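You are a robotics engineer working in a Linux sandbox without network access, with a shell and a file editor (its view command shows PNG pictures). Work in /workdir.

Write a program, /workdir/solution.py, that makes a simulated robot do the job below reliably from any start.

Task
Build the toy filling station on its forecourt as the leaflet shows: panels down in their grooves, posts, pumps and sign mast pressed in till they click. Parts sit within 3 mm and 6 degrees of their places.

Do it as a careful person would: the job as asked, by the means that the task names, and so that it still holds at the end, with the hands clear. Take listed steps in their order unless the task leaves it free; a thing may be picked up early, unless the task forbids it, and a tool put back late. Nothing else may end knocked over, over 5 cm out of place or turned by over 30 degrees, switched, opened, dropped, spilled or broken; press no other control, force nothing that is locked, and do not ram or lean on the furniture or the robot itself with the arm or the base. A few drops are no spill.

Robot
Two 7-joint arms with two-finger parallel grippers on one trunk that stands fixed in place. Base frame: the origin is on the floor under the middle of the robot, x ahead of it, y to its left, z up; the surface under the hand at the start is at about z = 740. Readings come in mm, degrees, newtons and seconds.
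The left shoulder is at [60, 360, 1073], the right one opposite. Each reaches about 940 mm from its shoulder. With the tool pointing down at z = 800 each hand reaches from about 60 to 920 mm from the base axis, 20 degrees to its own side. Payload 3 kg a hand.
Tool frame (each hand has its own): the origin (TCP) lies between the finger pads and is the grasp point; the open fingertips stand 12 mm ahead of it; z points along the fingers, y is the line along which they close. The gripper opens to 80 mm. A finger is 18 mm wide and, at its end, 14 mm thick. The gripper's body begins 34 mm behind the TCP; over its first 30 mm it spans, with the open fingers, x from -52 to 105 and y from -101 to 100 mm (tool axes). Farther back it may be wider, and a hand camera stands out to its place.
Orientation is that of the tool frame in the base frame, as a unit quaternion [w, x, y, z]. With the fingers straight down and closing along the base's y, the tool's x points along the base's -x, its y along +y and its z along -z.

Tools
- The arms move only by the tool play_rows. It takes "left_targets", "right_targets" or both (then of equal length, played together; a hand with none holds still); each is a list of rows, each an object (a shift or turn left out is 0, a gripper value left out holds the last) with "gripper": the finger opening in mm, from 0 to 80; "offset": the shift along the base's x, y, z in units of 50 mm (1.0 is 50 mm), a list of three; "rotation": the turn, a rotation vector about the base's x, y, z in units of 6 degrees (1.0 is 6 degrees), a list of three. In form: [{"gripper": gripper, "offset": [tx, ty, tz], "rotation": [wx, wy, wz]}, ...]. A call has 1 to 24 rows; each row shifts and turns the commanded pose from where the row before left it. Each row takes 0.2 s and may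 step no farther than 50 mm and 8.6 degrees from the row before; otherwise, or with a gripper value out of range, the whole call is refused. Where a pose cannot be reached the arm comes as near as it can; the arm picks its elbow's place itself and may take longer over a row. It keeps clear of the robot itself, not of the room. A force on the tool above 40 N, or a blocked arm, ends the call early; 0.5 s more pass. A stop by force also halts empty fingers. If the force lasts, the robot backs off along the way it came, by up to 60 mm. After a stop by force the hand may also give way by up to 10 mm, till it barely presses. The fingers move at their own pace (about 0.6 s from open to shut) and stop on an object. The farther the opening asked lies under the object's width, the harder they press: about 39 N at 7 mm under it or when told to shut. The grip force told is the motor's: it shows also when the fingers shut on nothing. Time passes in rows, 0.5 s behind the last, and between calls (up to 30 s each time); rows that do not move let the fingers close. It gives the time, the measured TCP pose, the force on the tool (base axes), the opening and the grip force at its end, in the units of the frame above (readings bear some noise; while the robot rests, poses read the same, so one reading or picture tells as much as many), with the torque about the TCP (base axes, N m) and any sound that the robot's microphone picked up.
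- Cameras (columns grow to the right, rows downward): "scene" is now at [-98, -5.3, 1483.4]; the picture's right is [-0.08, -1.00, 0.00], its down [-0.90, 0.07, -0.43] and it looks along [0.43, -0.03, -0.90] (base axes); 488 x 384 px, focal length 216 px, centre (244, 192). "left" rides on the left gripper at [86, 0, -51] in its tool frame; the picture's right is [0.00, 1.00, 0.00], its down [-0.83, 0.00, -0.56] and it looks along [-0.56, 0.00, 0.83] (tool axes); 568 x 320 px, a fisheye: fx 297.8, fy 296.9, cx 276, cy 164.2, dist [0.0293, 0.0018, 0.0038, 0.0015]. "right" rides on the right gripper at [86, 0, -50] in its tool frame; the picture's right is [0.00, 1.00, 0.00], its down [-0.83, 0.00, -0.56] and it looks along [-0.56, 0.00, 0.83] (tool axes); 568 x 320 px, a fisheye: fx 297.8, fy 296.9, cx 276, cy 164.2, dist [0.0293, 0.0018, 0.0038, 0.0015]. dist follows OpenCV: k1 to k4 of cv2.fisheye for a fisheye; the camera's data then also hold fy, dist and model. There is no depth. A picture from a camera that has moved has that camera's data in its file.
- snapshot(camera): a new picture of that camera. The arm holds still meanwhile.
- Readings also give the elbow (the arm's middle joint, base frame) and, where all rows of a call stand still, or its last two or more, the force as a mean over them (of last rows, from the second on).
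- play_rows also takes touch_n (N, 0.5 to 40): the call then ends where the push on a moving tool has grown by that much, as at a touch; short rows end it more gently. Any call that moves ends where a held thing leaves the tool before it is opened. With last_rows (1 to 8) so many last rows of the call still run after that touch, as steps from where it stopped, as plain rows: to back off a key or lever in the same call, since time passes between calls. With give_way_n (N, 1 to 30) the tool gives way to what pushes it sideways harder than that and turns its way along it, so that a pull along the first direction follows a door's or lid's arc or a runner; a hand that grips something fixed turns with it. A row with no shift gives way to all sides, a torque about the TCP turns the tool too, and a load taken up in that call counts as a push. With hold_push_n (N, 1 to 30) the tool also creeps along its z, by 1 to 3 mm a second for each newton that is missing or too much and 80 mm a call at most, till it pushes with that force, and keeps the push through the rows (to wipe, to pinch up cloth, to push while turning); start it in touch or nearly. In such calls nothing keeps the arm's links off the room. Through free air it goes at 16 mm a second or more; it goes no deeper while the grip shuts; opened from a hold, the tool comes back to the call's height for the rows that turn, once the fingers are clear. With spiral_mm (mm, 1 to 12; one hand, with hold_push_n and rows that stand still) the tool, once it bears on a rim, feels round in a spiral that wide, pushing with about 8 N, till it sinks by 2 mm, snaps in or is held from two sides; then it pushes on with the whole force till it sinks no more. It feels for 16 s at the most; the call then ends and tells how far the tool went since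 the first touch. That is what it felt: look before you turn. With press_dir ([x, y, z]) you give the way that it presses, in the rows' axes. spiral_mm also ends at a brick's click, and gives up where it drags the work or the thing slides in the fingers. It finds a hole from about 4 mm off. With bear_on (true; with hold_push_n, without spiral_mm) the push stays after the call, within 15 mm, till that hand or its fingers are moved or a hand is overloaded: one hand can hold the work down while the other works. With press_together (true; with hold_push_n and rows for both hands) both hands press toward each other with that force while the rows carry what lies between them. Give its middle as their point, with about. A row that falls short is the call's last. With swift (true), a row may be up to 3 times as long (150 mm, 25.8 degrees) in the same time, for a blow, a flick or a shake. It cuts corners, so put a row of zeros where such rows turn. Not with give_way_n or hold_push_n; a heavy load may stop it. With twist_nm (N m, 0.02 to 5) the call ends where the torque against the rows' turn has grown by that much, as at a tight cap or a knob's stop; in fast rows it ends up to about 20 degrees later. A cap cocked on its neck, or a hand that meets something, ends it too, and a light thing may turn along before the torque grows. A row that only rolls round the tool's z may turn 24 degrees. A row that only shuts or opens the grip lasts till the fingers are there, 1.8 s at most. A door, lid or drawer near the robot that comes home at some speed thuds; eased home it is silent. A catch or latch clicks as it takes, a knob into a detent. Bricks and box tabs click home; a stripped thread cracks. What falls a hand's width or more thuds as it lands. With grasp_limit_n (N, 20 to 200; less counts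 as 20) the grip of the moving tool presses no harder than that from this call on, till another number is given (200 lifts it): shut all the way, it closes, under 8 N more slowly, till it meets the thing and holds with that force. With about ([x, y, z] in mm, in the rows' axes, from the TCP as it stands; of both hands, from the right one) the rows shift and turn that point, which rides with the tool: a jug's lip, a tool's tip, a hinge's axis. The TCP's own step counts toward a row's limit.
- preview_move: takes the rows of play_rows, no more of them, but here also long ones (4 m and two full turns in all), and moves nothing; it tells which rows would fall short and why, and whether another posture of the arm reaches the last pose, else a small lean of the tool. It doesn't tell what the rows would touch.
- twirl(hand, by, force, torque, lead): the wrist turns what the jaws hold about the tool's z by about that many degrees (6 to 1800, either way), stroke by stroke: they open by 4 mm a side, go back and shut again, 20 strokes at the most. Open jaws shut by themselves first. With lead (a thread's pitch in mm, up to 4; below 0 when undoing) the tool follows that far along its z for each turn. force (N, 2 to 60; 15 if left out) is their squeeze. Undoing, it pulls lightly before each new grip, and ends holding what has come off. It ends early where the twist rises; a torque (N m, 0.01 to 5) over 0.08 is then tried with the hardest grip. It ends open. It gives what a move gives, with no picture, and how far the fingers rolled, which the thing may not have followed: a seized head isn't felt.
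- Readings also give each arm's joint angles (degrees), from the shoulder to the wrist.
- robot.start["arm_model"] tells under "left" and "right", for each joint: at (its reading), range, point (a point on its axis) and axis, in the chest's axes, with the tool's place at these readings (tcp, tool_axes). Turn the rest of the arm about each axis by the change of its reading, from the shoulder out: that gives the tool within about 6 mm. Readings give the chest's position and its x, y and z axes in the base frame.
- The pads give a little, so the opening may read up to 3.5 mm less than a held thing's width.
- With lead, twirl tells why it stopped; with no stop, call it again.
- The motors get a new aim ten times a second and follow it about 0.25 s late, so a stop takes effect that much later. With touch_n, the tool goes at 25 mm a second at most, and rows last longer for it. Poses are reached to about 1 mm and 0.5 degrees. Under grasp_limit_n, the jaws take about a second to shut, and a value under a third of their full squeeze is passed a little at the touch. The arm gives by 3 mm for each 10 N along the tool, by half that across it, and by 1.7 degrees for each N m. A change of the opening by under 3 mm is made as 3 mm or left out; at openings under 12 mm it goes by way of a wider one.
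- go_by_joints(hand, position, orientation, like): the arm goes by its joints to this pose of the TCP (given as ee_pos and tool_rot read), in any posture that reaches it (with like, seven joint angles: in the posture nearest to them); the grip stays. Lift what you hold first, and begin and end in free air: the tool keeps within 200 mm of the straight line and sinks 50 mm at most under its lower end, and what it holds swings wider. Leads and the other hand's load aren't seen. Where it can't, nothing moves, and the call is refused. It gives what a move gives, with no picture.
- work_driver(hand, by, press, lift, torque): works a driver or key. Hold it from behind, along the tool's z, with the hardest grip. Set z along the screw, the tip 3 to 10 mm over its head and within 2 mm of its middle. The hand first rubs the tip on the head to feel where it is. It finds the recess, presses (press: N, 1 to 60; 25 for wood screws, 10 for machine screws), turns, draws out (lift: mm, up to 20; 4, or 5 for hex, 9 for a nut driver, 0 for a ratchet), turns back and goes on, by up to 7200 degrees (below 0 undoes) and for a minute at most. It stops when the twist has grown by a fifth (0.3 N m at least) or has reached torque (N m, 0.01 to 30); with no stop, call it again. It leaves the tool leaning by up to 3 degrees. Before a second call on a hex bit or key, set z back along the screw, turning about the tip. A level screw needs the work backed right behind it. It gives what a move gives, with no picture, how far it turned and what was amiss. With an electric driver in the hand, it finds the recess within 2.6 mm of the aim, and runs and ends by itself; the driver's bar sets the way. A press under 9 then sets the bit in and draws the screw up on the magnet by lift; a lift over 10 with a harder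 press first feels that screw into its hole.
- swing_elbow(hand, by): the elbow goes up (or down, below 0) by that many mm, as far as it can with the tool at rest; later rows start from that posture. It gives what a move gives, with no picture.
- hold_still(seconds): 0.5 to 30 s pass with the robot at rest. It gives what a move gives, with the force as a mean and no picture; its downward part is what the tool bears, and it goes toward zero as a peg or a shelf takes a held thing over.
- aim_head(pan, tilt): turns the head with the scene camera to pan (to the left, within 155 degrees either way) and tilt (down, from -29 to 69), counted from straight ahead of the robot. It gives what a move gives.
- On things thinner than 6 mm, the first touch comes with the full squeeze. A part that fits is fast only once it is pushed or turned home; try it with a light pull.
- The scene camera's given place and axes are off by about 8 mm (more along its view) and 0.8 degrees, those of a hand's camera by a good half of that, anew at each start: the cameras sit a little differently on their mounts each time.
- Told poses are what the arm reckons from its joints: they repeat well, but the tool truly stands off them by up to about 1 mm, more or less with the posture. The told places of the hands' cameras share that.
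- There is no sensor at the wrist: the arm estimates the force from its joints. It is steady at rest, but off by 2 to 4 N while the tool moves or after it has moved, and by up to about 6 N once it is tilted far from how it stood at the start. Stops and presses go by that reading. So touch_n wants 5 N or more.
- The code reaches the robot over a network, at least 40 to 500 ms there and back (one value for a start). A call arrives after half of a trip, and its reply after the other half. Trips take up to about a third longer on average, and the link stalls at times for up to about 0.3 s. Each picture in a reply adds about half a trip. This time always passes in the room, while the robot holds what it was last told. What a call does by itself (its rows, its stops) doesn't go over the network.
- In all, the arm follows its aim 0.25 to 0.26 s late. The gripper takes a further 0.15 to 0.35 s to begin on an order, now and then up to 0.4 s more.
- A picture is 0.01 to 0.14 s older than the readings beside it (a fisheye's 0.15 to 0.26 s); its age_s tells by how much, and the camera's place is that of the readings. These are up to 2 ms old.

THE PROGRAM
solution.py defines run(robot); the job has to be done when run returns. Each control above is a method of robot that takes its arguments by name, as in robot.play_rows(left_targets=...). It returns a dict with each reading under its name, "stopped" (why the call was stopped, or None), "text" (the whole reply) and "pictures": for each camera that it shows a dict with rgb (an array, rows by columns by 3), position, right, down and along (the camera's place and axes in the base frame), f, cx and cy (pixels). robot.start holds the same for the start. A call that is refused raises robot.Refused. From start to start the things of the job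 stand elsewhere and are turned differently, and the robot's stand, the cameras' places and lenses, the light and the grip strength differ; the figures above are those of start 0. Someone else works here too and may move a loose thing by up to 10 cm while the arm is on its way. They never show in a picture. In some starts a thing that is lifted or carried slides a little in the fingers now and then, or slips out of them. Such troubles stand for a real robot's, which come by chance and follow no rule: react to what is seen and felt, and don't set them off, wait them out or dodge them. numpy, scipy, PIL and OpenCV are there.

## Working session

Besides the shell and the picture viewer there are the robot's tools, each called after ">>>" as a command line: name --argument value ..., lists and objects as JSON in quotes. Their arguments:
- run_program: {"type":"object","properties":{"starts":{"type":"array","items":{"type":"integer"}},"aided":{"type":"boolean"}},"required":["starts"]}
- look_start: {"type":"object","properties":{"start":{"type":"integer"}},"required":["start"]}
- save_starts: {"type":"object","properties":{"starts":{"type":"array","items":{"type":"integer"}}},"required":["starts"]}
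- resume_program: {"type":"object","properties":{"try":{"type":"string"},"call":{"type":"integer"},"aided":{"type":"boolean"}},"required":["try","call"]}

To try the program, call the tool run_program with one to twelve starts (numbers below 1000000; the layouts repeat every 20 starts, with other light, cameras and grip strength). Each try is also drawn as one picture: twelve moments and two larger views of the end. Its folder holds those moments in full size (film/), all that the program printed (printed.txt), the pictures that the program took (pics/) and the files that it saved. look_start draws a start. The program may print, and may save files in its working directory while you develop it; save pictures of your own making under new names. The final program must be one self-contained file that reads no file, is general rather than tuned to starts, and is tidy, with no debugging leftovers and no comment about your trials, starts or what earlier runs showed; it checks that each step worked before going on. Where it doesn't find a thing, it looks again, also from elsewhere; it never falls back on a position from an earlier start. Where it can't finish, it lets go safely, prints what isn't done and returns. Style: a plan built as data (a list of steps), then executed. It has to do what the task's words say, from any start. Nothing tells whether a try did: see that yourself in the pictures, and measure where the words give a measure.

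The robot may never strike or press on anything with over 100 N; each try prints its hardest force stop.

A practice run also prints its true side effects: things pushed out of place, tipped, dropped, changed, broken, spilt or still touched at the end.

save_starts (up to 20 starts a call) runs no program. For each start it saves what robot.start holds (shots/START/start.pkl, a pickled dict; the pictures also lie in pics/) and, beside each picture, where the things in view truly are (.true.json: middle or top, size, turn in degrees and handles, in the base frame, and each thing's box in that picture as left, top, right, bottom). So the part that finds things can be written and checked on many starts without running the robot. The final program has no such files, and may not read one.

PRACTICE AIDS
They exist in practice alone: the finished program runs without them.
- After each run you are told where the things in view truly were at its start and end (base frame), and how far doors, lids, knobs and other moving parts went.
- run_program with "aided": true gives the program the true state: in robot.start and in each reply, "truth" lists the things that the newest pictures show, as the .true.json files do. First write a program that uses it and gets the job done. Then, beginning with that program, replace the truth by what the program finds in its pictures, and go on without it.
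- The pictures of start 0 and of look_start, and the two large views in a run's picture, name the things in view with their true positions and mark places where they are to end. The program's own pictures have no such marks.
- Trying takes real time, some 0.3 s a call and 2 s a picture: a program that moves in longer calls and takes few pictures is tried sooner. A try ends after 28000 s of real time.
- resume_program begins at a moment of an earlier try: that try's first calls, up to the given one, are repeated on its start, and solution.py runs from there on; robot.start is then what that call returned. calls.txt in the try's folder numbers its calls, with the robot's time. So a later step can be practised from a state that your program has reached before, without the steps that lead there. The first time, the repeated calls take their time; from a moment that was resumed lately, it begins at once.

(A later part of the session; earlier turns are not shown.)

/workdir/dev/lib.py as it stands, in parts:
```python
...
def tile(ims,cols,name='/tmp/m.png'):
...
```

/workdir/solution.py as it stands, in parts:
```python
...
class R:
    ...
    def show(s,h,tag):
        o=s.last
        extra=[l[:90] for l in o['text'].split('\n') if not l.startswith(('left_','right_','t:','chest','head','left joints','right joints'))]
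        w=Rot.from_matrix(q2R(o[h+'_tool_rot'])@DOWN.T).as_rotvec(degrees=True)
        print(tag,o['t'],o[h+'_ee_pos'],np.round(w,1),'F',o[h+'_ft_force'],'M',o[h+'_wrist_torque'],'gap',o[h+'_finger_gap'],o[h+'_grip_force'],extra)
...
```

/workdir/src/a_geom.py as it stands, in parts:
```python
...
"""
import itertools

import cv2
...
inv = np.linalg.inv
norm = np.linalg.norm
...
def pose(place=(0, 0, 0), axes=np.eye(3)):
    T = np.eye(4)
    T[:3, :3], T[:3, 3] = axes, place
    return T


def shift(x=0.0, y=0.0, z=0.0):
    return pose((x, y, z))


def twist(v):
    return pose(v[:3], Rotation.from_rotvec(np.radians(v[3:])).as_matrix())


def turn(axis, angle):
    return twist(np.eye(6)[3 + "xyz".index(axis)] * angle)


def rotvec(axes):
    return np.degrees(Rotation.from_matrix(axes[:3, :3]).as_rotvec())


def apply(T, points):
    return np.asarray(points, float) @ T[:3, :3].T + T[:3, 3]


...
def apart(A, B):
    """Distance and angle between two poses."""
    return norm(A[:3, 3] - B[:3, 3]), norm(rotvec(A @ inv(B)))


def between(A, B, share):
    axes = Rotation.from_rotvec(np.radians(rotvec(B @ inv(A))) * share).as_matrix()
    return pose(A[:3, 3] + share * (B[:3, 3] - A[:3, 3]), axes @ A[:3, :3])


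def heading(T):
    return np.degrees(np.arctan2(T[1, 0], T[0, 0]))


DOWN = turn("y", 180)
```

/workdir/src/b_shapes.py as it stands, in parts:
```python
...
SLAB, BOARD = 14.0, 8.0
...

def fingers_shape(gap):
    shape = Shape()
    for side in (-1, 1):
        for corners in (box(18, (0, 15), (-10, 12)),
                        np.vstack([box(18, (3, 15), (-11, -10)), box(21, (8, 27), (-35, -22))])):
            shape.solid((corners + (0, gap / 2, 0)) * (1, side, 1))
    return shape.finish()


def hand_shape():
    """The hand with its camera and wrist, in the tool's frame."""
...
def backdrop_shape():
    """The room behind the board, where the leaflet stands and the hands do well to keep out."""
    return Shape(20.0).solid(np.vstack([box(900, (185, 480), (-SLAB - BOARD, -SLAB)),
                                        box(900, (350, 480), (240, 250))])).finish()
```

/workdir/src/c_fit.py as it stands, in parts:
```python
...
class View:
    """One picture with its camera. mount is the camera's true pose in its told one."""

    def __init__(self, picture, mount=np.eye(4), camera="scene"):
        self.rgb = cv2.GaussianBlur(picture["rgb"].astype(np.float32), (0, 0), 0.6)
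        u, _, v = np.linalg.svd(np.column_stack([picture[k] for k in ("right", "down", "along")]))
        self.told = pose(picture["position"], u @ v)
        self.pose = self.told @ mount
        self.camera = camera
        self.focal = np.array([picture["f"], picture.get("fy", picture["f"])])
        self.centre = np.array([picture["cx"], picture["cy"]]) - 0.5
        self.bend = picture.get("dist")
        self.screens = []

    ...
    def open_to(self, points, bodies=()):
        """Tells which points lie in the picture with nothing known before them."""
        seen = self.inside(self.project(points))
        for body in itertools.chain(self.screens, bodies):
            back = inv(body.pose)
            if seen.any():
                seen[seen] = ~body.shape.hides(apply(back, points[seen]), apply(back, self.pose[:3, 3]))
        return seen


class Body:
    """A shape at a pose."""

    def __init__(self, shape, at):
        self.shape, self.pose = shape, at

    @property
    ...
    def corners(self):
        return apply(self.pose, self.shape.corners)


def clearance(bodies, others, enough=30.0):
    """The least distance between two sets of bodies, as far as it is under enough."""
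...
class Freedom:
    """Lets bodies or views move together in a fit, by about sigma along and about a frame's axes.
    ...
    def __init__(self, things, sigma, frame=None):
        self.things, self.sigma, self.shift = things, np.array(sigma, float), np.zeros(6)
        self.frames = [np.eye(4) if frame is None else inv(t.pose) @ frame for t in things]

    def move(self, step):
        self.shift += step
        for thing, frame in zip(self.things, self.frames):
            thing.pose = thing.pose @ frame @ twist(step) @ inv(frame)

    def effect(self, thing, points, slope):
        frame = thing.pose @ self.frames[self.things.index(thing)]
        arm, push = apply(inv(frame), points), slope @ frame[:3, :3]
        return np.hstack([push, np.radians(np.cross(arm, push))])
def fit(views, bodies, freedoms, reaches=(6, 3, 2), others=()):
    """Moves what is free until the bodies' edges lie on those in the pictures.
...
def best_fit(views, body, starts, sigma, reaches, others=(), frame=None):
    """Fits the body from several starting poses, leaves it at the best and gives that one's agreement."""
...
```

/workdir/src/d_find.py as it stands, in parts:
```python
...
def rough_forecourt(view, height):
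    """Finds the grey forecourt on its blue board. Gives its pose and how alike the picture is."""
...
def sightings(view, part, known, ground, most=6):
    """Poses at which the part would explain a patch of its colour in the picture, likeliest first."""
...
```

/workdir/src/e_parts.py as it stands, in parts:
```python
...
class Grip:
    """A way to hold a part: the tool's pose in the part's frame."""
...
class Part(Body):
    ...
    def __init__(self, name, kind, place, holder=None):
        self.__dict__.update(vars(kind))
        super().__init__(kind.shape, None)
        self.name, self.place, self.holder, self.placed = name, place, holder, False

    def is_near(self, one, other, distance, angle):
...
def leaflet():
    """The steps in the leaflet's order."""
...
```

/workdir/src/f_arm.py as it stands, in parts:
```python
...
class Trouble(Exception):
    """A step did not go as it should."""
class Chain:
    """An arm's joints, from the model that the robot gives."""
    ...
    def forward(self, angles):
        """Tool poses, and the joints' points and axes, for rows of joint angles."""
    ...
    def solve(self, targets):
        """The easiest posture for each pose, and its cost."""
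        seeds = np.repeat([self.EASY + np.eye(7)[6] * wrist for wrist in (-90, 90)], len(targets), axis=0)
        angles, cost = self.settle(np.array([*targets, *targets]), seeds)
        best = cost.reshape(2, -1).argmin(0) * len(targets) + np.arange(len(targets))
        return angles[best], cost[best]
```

```bash
cd /workdir; python - <<'E'
s=open('src/c_fit.py').read()
s=s.replace('''        self.frames = [np.eye(4) if frame is None else inv(t.pose) @ frame for t in things]

    def move(self, step):
        self.shift += step
        for thing, frame in zip(self.things, self.frames):
            thing.pose = thing.pose @ frame @ twist(step) @ inv(frame)

    def effect(self, thing, points, slope):
        frame = thing.pose @ self.frames[self.things.index(thing)]
''','''        self.frames = {} if frame is None else {thing: inv(thing.pose) @ frame for thing in things}

    def move(self, step):
        self.shift += step
        for thing in self.things:
            frame = self.frames.get(thing, np.eye(4))
            thing.pose = thing.pose @ frame @ twist(step) @ inv(frame)

    def effect(self, thing, points, slope):
        frame = thing.pose @ self.frames.get(thing, np.eye(4))
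''')
s=s.replace('''def __init__(self, picture, mount=np.eye(4), camera="scene"):''','''def __init__(self, picture, mount=np.eye(4)):''').replace('''        self.camera = camera
''','')
open('src/c_fit.py','w').write(s)
s=open('src/b_shapes.py').read()
s=s.replace('def fingers_shape(gap):','@functools.lru_cache(maxsize=None)\ndef fingers_shape(gap):').replace('(185, 480)','(175, 480)')
open('src/b_shapes.py','w').write(s)
s=open('src/a_geom.py').read()
s=s.replace('import itertools\n','import functools\nimport itertools\n')
s=s.replace('''DOWN = turn("y", 180)''','''def lean(tool):
    """How far the fingers point away from straight down."""
    return np.degrees(np.arccos(np.clip(-tool[2, 2], -1, 1)))


DOWN = turn("y", 180)''')
open('src/a_geom.py','w').write(s)
E
cat >> src/f_arm.py <<'E'


HAND = hand_shape()


class Arm:
    """One arm with its gripper and camera, and the part that it holds."""

    def __init__(self, name, robot, readings):
        self.name, self.robot, self.readings = name, robot, readings
        self.side = 1 if name == "left" else -1
        chest = pose(readings["chest position"], np.transpose(readings["chest axes"]))
        self.chain = Chain(robot.start["arm_model"][name], chest)
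        self.camera = inv(self.tool) @ View(robot.start["pictures"][name]).told
        self.mount, self.forecourt = np.eye(4), None
        self.part = self.grip = None
        self.heard = ""

    def read(self, key):
        return np.array(self.readings[f"{self.name}_{key}"], float)

    @property
    def tool(self):
        return pose(self.read("ee_pos"), Rotation.from_quat(np.roll(self.read("tool_rot"), -1)).as_matrix())

    @property
    def gap(self):
        return float(self.read("finger_gap"))

    def bodies(self, tool):
        """The hand, the fingers and what they hold, with the tool at this pose."""
        held = [Body(self.part.shape, tool @ inv(self.grip.pose))] if self.part else []
        return [Body(HAND, tool), Body(fingers_shape(round(self.gap)), tool), *held]

    def is_at(self, target, distance=3.0, angle=2.0):
        return all(np.less(apart(self.tool, target), (distance, angle)))

    def take_in(self, reply):
        """Notes a reply's readings and whether the part is still held. Gives why the call stopped."""
        self.readings.update(reply)
        self.heard += str(reply.get("heard") or "")
        if self.part:
            self.part.pose = self.tool @ inv(self.grip.pose)
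            if self.gap < max(self.grip.width - 4.5, 1.0):
                part, self.part = self.part, None
                part.lose()
                raise Trouble("it slipped out of the fingers")
        return reply["stopped"]

    def play(self, rows, **options):
        for first in range(0, len(rows), 24):
            stopped = self.take_in(self.robot.play_rows(**{f"{self.name}_targets": rows[first:first + 24]}, **options))
            if stopped:
                return stopped
        return None

    def follow(self, way, pace=45.0, rest=0, opening=None, **options):
        """Moves through the poses, at pace mm a row, and then stands still for rest rows."""
        rows = []
        for start, end in zip([self.tool, *way], way):
            distance, angle = apart(start, end)
            count = int(max(distance / pace, angle / 8.0)) + 1
            rows += count * [{"offset": ((end - start)[:3, 3] / count / 50).tolist(),
                              "rotation": (rotvec(end @ inv(start)) / count / 6).tolist()}]
        rows += rest * [{}]
        if opening is not None:
            rows[0] = {**rows[0], "gripper": float(opening)}
        return self.play(rows, **options)

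    def push(self, way, pace=2.0):
        """Shifts the arm's aim by this vector, whatever holds the tool back."""
        count = int(norm(way) / pace) + 1
        return self.play(count * [{"offset": (np.asarray(way) / count / 50).tolist()}])

    def open(self, opening):
        self.part = None
        self.play([{"gripper": float(opening)}])

    def shut_on(self, part, grip):
        self.play([{"gripper": 0.0}])
        self.play([{}])
        if not max(grip.width - 4.5, 1.0) <= self.gap <= grip.width + 2.5:
            return False
        self.part, self.grip = part, grip
        return True

    def look(self):
        view = View(self.robot.snapshot(camera=self.name)["pictures"][self.name], self.mount)
        view.tool = view.told @ inv(self.camera)
        view.screens = [Body(fingers_shape(round(self.gap)), view.tool)]
        return view

    def travel(self, target, ceiling, opening=None):
        """Goes to a pose: up till all is above the ceiling, across, and down."""
        (posture,), (cost,) = self.chain.solve([target])
        if cost == np.inf:
            raise Trouble(f"the {self.name} arm can't reach there")
        if not self.is_at(target, 15.0, 10.0):
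            start, angles, shares = self.tool, self.read("joint angles"), np.linspace(0, 1, 7)
            turns = self.chain.forward(angles + np.outer(shares[1:-1], posture - angles))[0]
            way = [pose(between(start, target, s)[:3, 3], T[:3, :3]) for s, T in zip(shares, [start, *turns, target])]
            way = [shift(z=max(ceiling - min(b.corners[:, 2].min() for b in self.bodies(T)), 0)) @ T for T in way]
            stopped = self.follow([way[0], *way], rest=0)
            if not stopped and not self.is_at(way[-1], 5.0, 3.0):
                stopped = self.go_by_joints(shift(z=50) @ way[-1], posture)
            if stopped:
                raise Trouble(f"the {self.name} arm was stopped on its way")
        if self.follow([target], pace=20.0, rest=1, opening=opening) or not self.is_at(target):
            raise Trouble(f"the {self.name} arm did not get there")

    def go_by_joints(self, target, posture):
        orientation = np.roll(Rotation.from_matrix(target[:3, :3]).as_quat(), 1)
        try:
            return self.take_in(self.robot.go_by_joints(hand=self.name, position=target[:3, 3].tolist(),
                                                        orientation=orientation.tolist(), like=posture.tolist()))
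        except self.robot.Refused as refusal:
            return str(refusal)


E
cat > src/g_site.py <<'E'
# ---------------------------------------------------------------- knowing where things are

class Site:
    """The kit on the table as far as it is known, and the means to learn more."""

    SEARCH = [(290, 40), (290, -120), (30, -140), (-250, -10), (0, 50), (470, -40), (-250, -170), (-440, -20),
              (260, 190), (-200, 190), (170, -260), (-60, -280), (450, -220), (450, 160)]

    def __init__(self, robot, parts):
        self.robot, self.parts = robot, parts
        readings = dict(robot.start)
        self.left, self.right = self.arms = [Arm(name, robot, readings) for name in ("left", "right")]
        self.court, self.holders, self.ground, self.backdrop = (
            Body(shape(), None) for shape in (forecourt_shape, holders_shape, ground_shape, backdrop_shape))
        self.ceiling = 870.0

    def other(self, arm):
        return self.right if arm is self.left else self.left

    def holder(self, part):
        return next((arm for arm in self.arms if arm.part is part), None)

    def things(self, but=None):
        """What stands on the board."""
        parts = [p for p in self.parts if p.pose is not None and p is not but and not self.holder(p)]
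        return [self.court, self.holders, *parts]

    def park(self, arm):
        parked = shift(430, 400 * arm.side, self.ceiling + 160) @ DOWN
        if not arm.is_at(parked, 10.0, 5.0):
            arm.travel(parked, self.ceiling)

    def go(self, arm, target, opening=None):
        """Sends one arm to a pose, with the other out of its way."""
        self.park(self.other(arm))
        arm.travel(target, self.ceiling, opening)

    def peer(self, arm, spot, distance, yaw=0.0, tilt=30.0):
        """Takes a picture of a spot, from as near to the wished side as the arm reaches."""
        stands = []
        for less_yaw, less_tilt in itertools.product((0, 0.35, 0.7), (0, 10, 20, 35, 50)):
            tool = turn("z", yaw * (1 - less_yaw)) @ turn("y", tilt - less_tilt) @ DOWN
            camera = tool @ arm.camera
            tool = shift(*(spot - distance * camera[:3, 2] - camera[:3, 3])) @ tool
            tool = shift(z=max(self.ceiling - min(b.corners[:, 2].min() for b in arm.bodies(tool)), 0)) @ tool
            near = min(clearance(arm.bodies(tool), [self.backdrop]), 10.0)
            stands.append((less_yaw + less_tilt / 30 + (10 - near) / 5, tool))
        costs = arm.chain.solve([tool for _, tool in stands])[1] + [cost for cost, _ in stands]
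        self.go(arm, stands[costs.argmin()][1], None if arm.part else 80)
        return arm.look()

    def find_forecourt(self):
        """Finds the forecourt with the head's camera, then with a hand's."""
        for arm in self.arms:
            self.park(arm)
        for pan, tilt in ((0, 55), (20, 45), (-20, 45)):
            self.robot.aim_head(pan=pan, tilt=tilt)
            alike, at = rough_forecourt(View(self.robot.snapshot(camera="scene")["pictures"]["scene"]), 755.0)
            if alike < 0.25:
                continue
            self.backdrop.pose = at
            view = self.peer(self.left, at[:3, 3], 300)
            starts = [shift(x, y, 7) @ at for x in range(-42, 43, 14) for y in range(-14, 15, 14)]
            if best_fit([view], self.court, starts, (10, 10, 10, 1, 1, 3), (9, 5, 3)) > 0.45:
                return view
        raise Trouble("the forecourt was not found")

    def calibrate(self, arm):
        """Learns how a hand's camera sits on its mount, from pictures of the forecourt."""
        views = []
        freedoms = [Freedom([self.court], (8, 8, 8, 0.3, 0.3, 2)), Freedom(views, (4, 4, 5, 0.6, 0.6, 0.6))]
        for distance, yaw, tilt in ((240, 0, 30), (220, 0, -10), (220, 50, 5), (200, -20, 15), (220, -75, 15)):
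            views.append(self.peer(arm, self.court.middle, distance, yaw * arm.side, tilt))
            (share, _), = fit(views, [self.court], freedoms, (12, 7, 4, 2), self.things(self.court))
            arm.mount = twist(freedoms[1].shift)
        if share < 0.5:
            raise Trouble(f"the {arm.name} camera's pictures do not match the forecourt")
        arm.forecourt = self.court.pose

    def survey(self):
        self.find_forecourt()
        for arm in self.arms:
            self.settle_board()
            self.calibrate(arm)
        self.settle_board()
        self.search(self.parts)

    def settle_board(self):
        """Puts the board, and the parts in its holders, where the forecourt shows it to be."""
        level = shift(*self.court.pose[:3, 3]) @ turn("z", heading(self.court.pose))
        self.holders.pose = self.ground.pose = self.backdrop.pose = level
        self.ceiling = level[2, 3] + 115
        for part in self.parts:
            if part.holder is not None:
                part.pose = level @ part.holder

    def refit_forecourt(self, arm, view):
        """Fits the forecourt, with what is built on it, to one picture."""
        built = [p for p in self.parts if p.placed]
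        for body in (*built, self.court):
            body.pose = arm.forecourt @ inv(self.court.pose) @ body.pose
        freedom = Freedom([self.court, *built], (1.5, 1.5, 0.7, 0.15, 0.15, 0.5), self.court.pose)
        others = [b for b in self.things() if b not in freedom.things] + [a.part for a in self.arms if a.part]
        return fit([view], freedom.things, [freedom], (6, 3, 2), others)[0][0]

    def refit_lying(self, part, view, starts):
        """Fits a part that lies or stands somewhere; it may be propped up on something."""
        others, frame = self.things(part), shift(*apply(starts[0], part.shape.middle))
        share = best_fit([view], part, starts, (4, 4, 0.5, 0.3, 0.3, 6), (7, 4, 2), others, frame)
        flat = part.pose
        if best_fit([view], part, [flat], (4, 4, 4, 8, 8, 4), (6, 4, 3, 2), others, shift(*part.middle)) < share + 0.1:
            part.pose = flat
        return best_fit([view], part, [part.pose], np.zeros(6), (2,), others)

    def refit_held(self, arm, view):
        """Fits a held part, which can have slid only along the pads."""
        part, others = arm.part, self.things()
        expected = view.tool @ inv(arm.grip.pose)
        share = best_fit([view], part, [expected], (0.7, 0.4, 0.7, 0.2, 0.5, 0.2), (4, 3, 2), others, view.tool)
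        firm = part.pose
        slides = [(0, 0, 0)] if share > 0.7 else itertools.product((-4, 0, 4), (-6, 0, 6), (-10, 0, 10))
        starts = [view.tool @ shift(x, 0, z) @ turn("y", angle) @ inv(view.tool) @ firm for x, z, angle in slides]
        slid = best_fit([view], part, starts, (5, 0.3, 5, 0.2, 8, 0.2), (8, 5, 3, 2), others, view.tool)
        if slid < share + 0.04:
            part.pose = firm
        arm.grip = Grip(inv(part.pose) @ view.tool, arm.grip.width)
        return max(share, slid)

    def notice(self, view):
        """Checks the parts that wait their turn against a picture, and looks for the missing ones."""
        waiting = [p for p in self.parts if not p.placed and not self.holder(p)]
        for part in waiting:
            if part.pose is not None and view.shows(part, self.things(part)):
                before = part.pose
                share = self.refit_lying(part, view, [before])
                if share < 0.55:
                    part.pose = before
                if share < 0.3:
                    part.lose()
        for part in waiting:
            if part.pose is None:
                starts = sightings(view, part, self.things(), self.ground)
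                if not starts or self.refit_lying(part, view, starts) < 0.55 or not view.shows(part, []) \
                        or clearance([part], self.things(part)) < -3:
                    part.pose = None

    def search(self, wanted):
        """Looks over the table till the wanted parts are found, first where they were last."""
        last = [apply(inv(self.ground.pose), p.last)[:2] for p in wanted if p.pose is None and p.last is not None]
        for x, y in [*last, *self.SEARCH]:
            if all(p.pose is not None for p in wanted):
                break
            arm = self.left if x < -40 else self.right
            self.notice(self.peer(arm, apply(self.ground.pose, (x, y, -SLAB)), 290))


E
python - <<'E'
s=open('/workdir/src/c_fit.py').read()
s=s.replace('''        return seen


class Body:''','''        return seen

    def shows(self, body, others):
        """Tells whether most of a body is in the picture, and near enough to be made out."""
        points = apply(body.pose, body.shape.skin)
        return norm(body.middle - self.pose[:3, 3]) < 380 and self.open_to(points + (0, 0, 1), others).mean() > 0.7


class Body:''')
open('/workdir/src/c_fit.py','w').write(s)
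s=open('/workdir/src/e_parts.py').read()
s=s.replace('''        self.name, self.place, self.holder, self.placed = name, place, holder, False
''','''        self.name, self.place, self.holder = name, place, holder
        self.placed, self.last = False, None

    def lose(self):
        self.last, self.pose, self.placed = self.middle, None, False
''')
open('/workdir/src/e_parts.py','w').write(s)
E
cat > dev/hook.py <<'E'


# ======== development hooks
import pickle as _pk, time as _time
np.set_printoptions(suppress=True, precision=2, linewidth=170)
class _Log:
    def __init__(s, robot):
        s._r = robot; s.start = robot.start; s.Refused = robot.Refused; s.n = 0
        s.f = open('log.pkl', 'wb'); s._put('start', {}, robot.start)
    def _put(s, name, kw, o):
        o = dict(o)
        if o.get('pictures'):
            o['pictures'] = {c: {**p, 'rgb': cv2.imencode('.png', p['rgb'])[1]} for c, p in o['pictures'].items()}
        _pk.dump((name, kw, o), s.f); s.f.flush()
    def __getattr__(s, name):
        def call(**kw):
            o = getattr(s._r, name)(**kw); s.n += 1; s._put(name, kw, o)
            if o.get('truth'): s.truth = o['truth']
            if o.get('stopped') or o.get('heard'): print(f'   [{s.n}] {name} stopped={o.get("stopped")} heard={o.get("heard")}')
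            return o
        return call
def p6(T): return np.round(np.r_[T[:3, 3], rotvec(T)], 2)
_run = run
def run(robot):
    global LOG
    LOG = robot if hasattr(robot, 'replay') else _Log(robot)
    t = _time.process_time()
    try: _run(LOG)
    finally: print('calls', LOG.n, 'cpu', round(_time.process_time() - t))
def _trace(cls, name, show):
    f = getattr(cls, name)
    def g(*a, **k):
        r = f(*a, **k)
        text = show(r, *a, **k)
        if text: print(f'   [{LOG.n}] {name}', text)
        return r
    setattr(cls, name, g)
E
cat > dev/t_survey.py <<'E'

def run(robot):
    site = Site(robot, leaflet())
    site.survey()
    for a in site.arms: print(a.name, 'mount', p6(a.mount), 'court', p6(a.forecourt))
    for p in site.parts[7:]:
        print(p.name, None if p.pose is None else (np.round(p.middle, 1), np.round(p.pose[2,:3],2), round(heading(p.pose))))
    v = site.peer(site.right, site.court.middle + (20, 0, 0), 260, 0, -25)
E
cat > dev/trace1.py <<'E'
_trace(Site, 'refit_lying', lambda r, s, p, v, st: f'{p.name} {r:.2f} n={len(st)} {p.middle} d={norm(p.middle-v.pose[:3,3]):.0f}')
E
cat src/*.py dev/t_survey.py dev/hook.py dev/trace1.py > solution.py; python -c "import solution"
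```

```text
(no output)
```

>>> run_program --starts '[1,6,7]' --aided true

```text
start 1: the program ran to its end; ended at 92 s after 50 calls; force stops 0; side effects: none; picture: runs/009_start1/film.png
truly, at the start (base frame, mm): red door panel middle [700.0, 250.0, 782.0], turned -90.0 degrees; blue window panel middle [700.0, 350.0, 782.0], turned -90.0 degrees; yellow wall panel middle [785.0, 250.0, 782.0], turned -90.0 degrees; red shop roof middle [591.0, -345.0, 762.0], turned 72.0 degrees; black toy ramp middle [704.0, -189.0, 758.0], turned -172.0 degrees; grooved post middle [610.0, 225.0, 792.0], turned -90.0 degrees; grooved post middle [610.0, 280.0, 792.0], turned -90.0 degrees; grooved post middle [610.0, 335.0, 792.0], turned -90.0 degrees; grooved post middle [610.0, 390.0, 792.0], turned -90.0 degrees; red toy fuel pump middle [665.0, -253.0, 758.0], turned -180.0 degrees; green toy fuel pump middle [785.0, -136.0, 758.0], turned -97.0 degrees; yellow sign mast middle [668.0, -109.0, 755.0], turned 91.0 degrees; toy forecourt middle [705.0, 34.0, 755.0], turned -90.0 degrees; filling station kit board middle [690.0, 20.0, 752.0], turned -90.0 degrees
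truly, at the end (base frame, mm): red door panel middle [700.0, 250.0, 782.0], turned -90.0 degrees; blue window panel middle [700.0, 350.0, 782.0], turned -90.0 degrees; yellow wall panel middle [785.0, 250.0, 782.0], turned -90.0 degrees; red shop roof middle [591.0, -345.0, 762.0], turned 72.0 degrees; black toy ramp middle [704.0, -189.0, 758.0], turned -172.0 degrees; grooved post middle [610.0, 225.0, 792.0], turned -90.0 degrees; grooved post middle [610.0, 280.0, 792.0], turned -90.0 degrees; grooved post middle [610.0, 335.0, 792.0], turned -90.0 degrees; grooved post middle [610.0, 390.0, 792.0], turned -90.0 degrees; red toy fuel pump middle [665.0, -253.0, 758.0], turned -180.0 degrees; green toy fuel pump middle [785.0, -136.0, 758.0], turned -97.0 degrees; yellow sign mast middle [668.0, -109.0, 755.0], turned 91.0 degrees; toy forecourt middle [705.0, 34.0, 755.0], turned -90.0 degrees; filling station kit board middle [690.0, 20.0, 752.0], turned -90.0 degrees; filling station leaflet middle [999.0, 100.0, 873.0], turned -86.0 degrees
   [<function Robot.__getattr__.<locals>.call at 0x7ffaae403c40>] refit_lying roof 0.84 n=1 [ 591.75 -345.07  761.42] d=290
   [<function Robot.__getattr__.<locals>.call at 0x7ffaae403c40>] refit_lying sign mast 0.69 n=6 [ 669.26 -109.83  754.34] d=305
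   [<function Robot.__getattr__.<locals>.call at 0x7ffaae403c40>] refit_lying red pump 0.83 n=6 [ 666.01 -253.06  757.82] d=267
   [<function Robot.__getattr__.<locals>.call at 0x7ffaae403c40>] refit_lying green pump 0.76 n=6 [ 785.59 -137.08  757.46] d=313
   [<function Robot.__getattr__.<locals>.call at 0x7ffaae403c40>] refit_lying ramp 0.47 n=4 [ 705.33 -189.47  757.57] d=276
   [<function Robot.__getattr__.<locals>.call at 0x7ffaae403c40>] refit_lying red pump 0.79 n=1 [ 665.96 -253.8   757.99] d=295
   [<function Robot.__getattr__.<locals>.call at 0x7ffaae403c40>] refit_lying roof 0.89 n=1 [ 591.75 -345.82  761.58] d=289
   [<function Robot.__getattr__.<locals>.call at 0x7ffaae403c40>] refit_lying ramp 0.75 n=4 [ 705.51 -189.94  757.53] d=318
left mount [  3.87  -4.1  -11.94  -0.02  -0.3   -0.26] court [705.41  40.66 761.57   0.12  -0.09 -90.17]
right mount [-1.54 -3.93  3.19 -0.08  0.42  0.48] court [705.7   39.62 761.54   0.08  -0.03 -90.15]
roof (array([ 591.8, -345.8,  761.6]), array([-0., -0.,  1.]), 72)
sign mast (array([ 669.3, -109.8,  754.3]), array([-0., -1.,  0.]), -89)
red pump (array([ 666. , -253.8,  758. ]), array([ 0., -1.,  0.]), 0)
green pump (array([ 785.6, -137.1,  757.5]), array([ 0., -1.,  0.]), 82)
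ramp (array([ 705.5, -189.9,  757.5]), array([-0., -0.,  1.]), -172)
calls <function Robot.__getattr__.<locals>.call at 0x7ffaae403c40> cpu 9

start 6: the program ran to its end; ended at 172 s after 96 calls; force stops 0; side effects: none; picture: runs/009_start6/film.png
truly, at the start (base frame, mm): red door panel middle [500.0, 150.0, 782.0], turned -90.0 degrees; blue window panel middle [500.0, 250.0, 782.0], turned -90.0 degrees; yellow wall panel middle [585.0, 150.0, 782.0], turned -90.0 degrees; red shop roof middle [618.0, -455.0, 762.0], turned -116.0 degrees; black toy ramp middle [365.0, -79.0, 758.0], turned 97.0 degrees; grooved post middle [410.0, 125.0, 792.0], turned -90.0 degrees; grooved post middle [410.0, 180.0, 792.0], turned -90.0 degrees; grooved post middle [410.0, 235.0, 792.0], turned -90.0 degrees; grooved post middle [410.0, 290.0, 792.0], turned -90.0 degrees; red toy fuel pump middle [493.0, -367.0, 758.0], turned 127.0 degrees; green toy fuel pump middle [380.0, -204.0, 758.0], turned 77.0 degrees; yellow sign mast middle [327.0, -160.0, 757.0], turned -93.0 degrees; toy forecourt middle [505.0, -66.0, 755.0], turned -90.0 degrees; filling station kit board middle [490.0, -80.0, 752.0], turned -90.0 degrees
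truly, at the end (base frame, mm): red door panel middle [500.0, 150.0, 782.0], turned -90.0 degrees; blue window panel middle [500.0, 250.0, 782.0], turned -90.0 degrees; yellow wall panel middle [585.0, 150.0, 782.0], turned -90.0 degrees; red shop roof middle [618.0, -455.0, 762.0], turned -116.0 degrees; black toy ramp middle [365.0, -79.0, 758.0], turned 97.0 degrees; grooved post middle [410.0, 125.0, 792.0], turned -90.0 degrees; grooved post middle [410.0, 180.0, 792.0], turned -90.0 degrees; grooved post middle [410.0, 235.0, 792.0], turned -90.0 degrees; grooved post middle [410.0, 290.0, 792.0], turned -90.0 degrees; red toy fuel pump middle [493.0, -367.0, 758.0], turned 127.0 degrees; green toy fuel pump middle [380.0, -204.0, 758.0], turned 77.0 degrees; yellow sign mast middle [327.0, -160.0, 757.0], turned -93.0 degrees; toy forecourt middle [505.0, -66.0, 755.0], turned -90.0 degrees; filling station kit board middle [490.0, -80.0, 752.0], turned -90.0 degrees; blue plug middle [537.0, 612.0, 746.0], turned -90.0 degrees; blue lead middle [420.0, 635.0, 742.0]
<function Robot.__getattr__.<locals>.call at 0x7fcc933798a0>] refit_lying post 2 0.86 n=1 [409.19 180.1  791.75] d=264
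   [<function Robot.__getattr__.<locals>.call at 0x7fcc93379ee0>] refit_lying post 3 0.84 n=1 [409.29 235.31 791.67] d=267
   [<function Robot.__getattr__.<locals>.call at 0x7fcc933798a0>] refit_lying ramp 0.72 n=4 [365.19 -79.02 757.15] d=392
   [<function Robot.__getattr__.<locals>.call at 0x7fcc9336bf60>] refit_lying post 1 0.84 n=1 [410.37 124.35 791.81] d=357
   [<function Robot.__getattr__.<locals>.call at 0x7fcc9336bf60>] refit_lying post 2 0.85 n=1 [410.13 179.38 791.78] d=320
   [<function Robot.__getattr__.<locals>.call at 0x7fcc9336bf60>] refit_lying post 3 0.87 n=1 [409.93 234.46 791.7 ] d=289
   [<function Robot.__getattr__.<locals>.call at 0x7fcc9336bf60>] refit_lying post 4 0.88 n=1 [409.43 289.33 791.65] d=265
   [<function Robot.__getattr__.<locals>.call at 0x7fcc9336bf60>] refit_lying yellow wall 0.92 n=1 [585.83 149.55 781.36] d=366
   [<function Robot.__getattr__.<locals>.call at 0x7fcc9336bf60>] refit_lying blue window 0.71 n=1 [499.93 249.55 781.36] d=289
   [<function Robot.__getattr__.<locals>.call at 0x7fcc9336bf60>] refit_lying red door 0.78 n=1 [500.47 149.22 781.33] d=346
   [<function Robot.__getattr__.<locals>.call at 0x7fcc9336bf60>] refit_lying roof 0.87 n=1 [ 617.73 -455.2   760.39] d=304
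   [<function Robot.__getattr__.<locals>.call at 0x7fcc9336bf60>] refit_lying yellow wall 0.85 n=1 [584.1  149.48 781.6 ] d=248
   [<function Robot.__getattr__.<locals>.call at 0x7fcc9336bf60>] refit_lying sign mast 0.63 n=1 [ 327.16 -158.17  754.14] d=314
   [<function Robot.__getattr__.<locals>.call at 0x7fcc9336bf60>] refit_lying green pump 0.66 n=1 [ 379.97 -204.09  756.93] d=325
   [<function Robot.__getattr__.<locals>.call at 0x7fcc9336bf60>] refit_lying ramp 0.70 n=4 [364.46 -78.79 756.86] d=333
left mount [ 2.33 -3.79  0.18 -0.04 -0.02 -0.14] court [504.52 -60.07 761.07  -0.01   0.04 -89.72]
right mount [-3.55  2.2  -5.86  0.15  0.35 -0.22] court [504.8  -60.18 760.94  -0.15   0.16 -89.96]
roof (array([ 617.7, -455.2,  760.4]), array([0.  , 0.01, 1.  ]), 64)
sign mast (array([ 327.2, -158.2,  754.1]), array([ 0.19, -0.96, -0.22]), 90)
red pump (array([ 492.6, -366.1,  757.3]), array([ 0., -1.,  0.]), -53)
green pump (array([ 380. , -204.1,  756.9]), array([-0., -1.,  0.]), -103)
ramp (array([364.5, -78.8, 756.9]), array([-0., -0.,  1.]), 97)
calls <function Robot.__getattr__.<locals>.call at 0x7fcc9336bf60> cpu 14

start 7: the program ran to its end; ended at 82 s after 53 calls; force stops 0; side effects: none; picture: runs/009_start7/film.png
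truly, at the start (base frame, mm): red door panel middle [450.0, 300.0, 782.0], turned -90.0 degrees; blue window panel middle [450.0, 400.0, 782.0], turned -90.0 degrees; yellow wall panel middle [535.0, 300.0, 782.0], turned -90.0 degrees; red shop roof middle [615.0, -303.0, 762.0], turned 135.0 degrees; black toy ramp middle [344.0, -99.0, 758.0], turned -59.0 degrees; grooved post middle [360.0, 275.0, 792.0], turned -90.0 degrees; grooved post middle [360.0, 330.0, 792.0], turned -90.0 degrees; grooved post middle [360.0, 385.0, 792.0], turned -90.0 degrees; grooved post middle [360.0, 440.0, 792.0], turned -90.0 degrees; red toy fuel pump middle [316.0, 80.0, 758.0], turned -107.0 degrees; green toy fuel pump middle [504.0, -173.0, 758.0], turned -98.0 degrees; yellow sign mast middle [560.0, -74.0, 755.0], turned -117.0 degrees; toy forecourt middle [455.0, 84.0, 755.0], turned -90.0 degrees; filling station leaflet middle [752.0, 35.0, 873.0], turned -90.0 degrees; filling station kit board middle [440.0, 70.0, 752.0], turned -90.0 degrees; red t-shirt middle [733.0, 551.0, 772.0], its own corners (two of the hem, then the upper outer ends) [[654.0, 546.0, 741.0], [726.0, 556.0, 741.0], [782.0, 453.0, 741.0], [678.0, 628.0, 741.0]], the middle of its top edge [816.0, 529.0, 745.0], 20% lying open
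truly, at the end (base frame, mm): red door panel middle [450.0, 300.0, 782.0], turned -90.0 degrees; blue window panel middle [450.0, 400.0, 782.0], turned -90.0 degrees; yellow wall panel middle [535.0, 300.0, 782.0], turned -90.0 degrees; red shop roof middle [615.0, -303.0, 762.0], turned 135.0 degrees; black toy ramp middle [344.0, -99.0, 758.0], turned -59.0 degrees; grooved post middle [360.0, 275.0, 792.0], turned -90.0 degrees; grooved post middle [360.0, 330.0, 792.0], turned -90.0 degrees; grooved post middle [360.0, 385.0, 792.0], turned -90.0 degrees; grooved post middle [360.0, 440.0, 792.0], turned -90.0 degrees; red toy fuel pump middle [316.0, 80.0, 758.0], turned -107.0 degrees; green toy fuel pump middle [504.0, -173.0, 758.0], turned -98.0 degrees; yellow sign mast middle [560.0, -74.0, 755.0], turned -117.0 degrees; toy forecourt middle [455.0, 84.0, 755.0], turned -90.0 degrees; filling station kit board middle [440.0, 70.0, 752.0], turned -90.0 degrees; filling station leaflet middle [752.0, 35.0, 873.0], turned -90.0 degrees; red t-shirt middle [733.0, 551.0, 772.0], its own corners (two of the hem, then the upper outer ends) [[654.0, 546.0, 741.0], [726.0, 556.0, 741.0], [782.0, 453.0, 741.0], [678.0, 628.0, 741.0]], the middle of its top edge [816.0, 529.0, 745.0], 20% lying open
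   [<function Robot.__getattr__.<locals>.call at 0x7f9fd4403c40>] refit_lying roof 0.85 n=1 [ 615.   -303.22  760.23] d=332
   [<function Robot.__getattr__.<locals>.call at 0x7f9fd4403c40>] refit_lying sign mast 0.62 n=4 [558.36 -72.95 755.71] d=321
   [<function Robot.__getattr__.<locals>.call at 0x7f9fd4403c40>] refit_lying red pump 0.54 n=6 [313.97  80.73 758.57] d=425
   [<function Robot.__getattr__.<locals>.call at 0x7f9fd4403c40>] refit_lying green pump 0.61 n=6 [ 503.46 -172.11  758.6 ] d=284
   [<function Robot.__getattr__.<locals>.call at 0x7f9fd4403c40>] refit_lying ramp 0.51 n=2 [339.91 -97.79 751.87] d=332
   [<function Robot.__getattr__.<locals>.call at 0x7f9fd4403c40>] refit_lying red pump 0.63 n=6 [314.4   80.76 758.61] d=394
   [<function Robot.__getattr__.<locals>.call at 0x7f9fd4403c40>] refit_lying ramp 0.52 n=4 [342.82 -98.64 758.92] d=299
   [<function Robot.__getattr__.<locals>.call at 0x7f9fd4403c40>] refit_lying post 1 0.82 n=1 [358.78 275.59 793.44] d=331
   [<function Robot.__getattr__.<locals>.call at 0x7f9fd4403c40>] refit_lying post 2 0.86 n=1 [358.7  330.76 793.44] d=369
   [<function Robot.__getattr__.<locals>.call at 0x7f9fd4403c40>] refit_lying red pump 0.72 n=6 [315.15  79.81 758.86] d=283
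   [<function Robot.__getattr__.<locals>.call at 0x7f9fd4403c40>] refit_lying ramp 0.69 n=4 [343.74 -99.21 758.65] d=330
left mount [ 4.35 -2.65  2.82  0.11 -0.3   0.24] court [455.27  89.76 761.24  -0.02  -0.03 -89.69]
right mount [ 5.83 -1.76 -2.38  0.17 -0.3  -0.54] court [454.46  90.16 762.73  -0.13   0.05 -89.88]
roof (array([ 615. , -303.2,  760.2]), array([0.08, 0.09, 0.99]), 135)
sign mast (array([558.4, -73. , 755.7]), array([ 0., -1.,  0.]), 63)
red pump (array([315.1,  79.8, 758.9]), array([-0., -1., -0.]), 73)
green pump (array([ 503.5, -172.1,  758.6]), array([ 0., -1.,  0.]), 82)
ramp (array([343.7, -99.2, 758.6]), array([0., 0., 1.]), -59)
calls <function Robot.__getattr__.<locals>.call at 0x7f9fd4403c40> cpu 8
```

```bash
cd /workdir; sed -i "s/LOG = robot if hasattr(robot, 'replay') else _Log(robot)/LOG = robot if type(robot).__name__ == 'Replay' else _Log(robot)/" dev/hook.py; ls runs/009_start7/pics | grep png | tr '\n' ' '; ls runs/009_start1/pics | grep png | tr '\n' ' '; cat runs/009_start7/pics/05*_right.json | head -30; python - <<'E'
exec(open('dev/lib.py').read())
f=sorted(glob.glob('runs/009_start7/pics/*_right.png'))[-4:]+sorted(glob.glob('runs/009_start1/pics/*_right.png'))[-3:-2]+sorted(glob.glob('runs/009_start6/pics/*_right.png'))[-1:]
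print(f)
tile([np.ascontiguousarray(cv2.imread(n)[::-1,::-1,::-1]) for n in f],2)
E
```

```text
000_left.png 000_right.png 000_scene.png 007_scene.png 011_left.png 014_left.png 018_left.png 022_left.png 025_left.png 029_left.png 036_right.png 039_right.png 043_right.png 047_right.png 050_right.png 054_right.png 058_right.png 061_right.png 065_right.png 000_left.png 000_right.png 000_scene.png 007_scene.png 011_left.png 015_left.png 019_left.png 023_left.png 027_left.png 031_left.png 037_right.png 041_right.png 045_right.png 049_right.png 053_right.png 057_right.png 061_right.png 065_right.png {"position": [436.9, 16.0, 963.1], "right": [-0.9661, 0.2582, 0.0037], "down": [0.245, 0.9118, 0.3298], "along": [0.0817, 0.3195, -0.944], "f": 297.8, "cx": 276.0, "cy": 164.2, "fy": 296.9, "dist": [0.0293, 0.0018, 0.0038, 0.0015], "model": "fisheye", "age_s": 0.261}{"position": [475.0, -200.4, 1037.8], "right": [-0.0053, 1.0, -0.0015], "down": [0.9978, 0.0054, 0.0657], "along": [0.0657, -0.0011, -0.9978], "f": 297.8, "cx": 276.0, "cy": 164.2, "fy": 296.9, "dist": [0.0293, 0.0018, 0.0038, 0.0015], "model": "fisheye", "age_s": 0.231}{"position": [315.0, -200.7, 1038.0], "right": [-0.0035, 1.0, -0.0006], "down": [0.9973, 0.0036, 0.0733], "along": [0.0733, -0.0003, -0.9973], "f": 297.8, "cx": 276.0, "cy": 164.2, "fy": 296.9, "dist": [0.0293, 0.0018, 0.0038, 0.0015], "model": "fisheye", "age_s": 0.257}['runs/009_start7/pics/054_right.png', 'runs/009_start7/pics/058_right.png', 'runs/009_start7/pics/061_right.png', 'runs/009_start7/pics/065_right.png', 'runs/009_start1/pics/057_right.png', 'runs/009_start6/pics/122_right.png']
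(972, 1144, 3)
```

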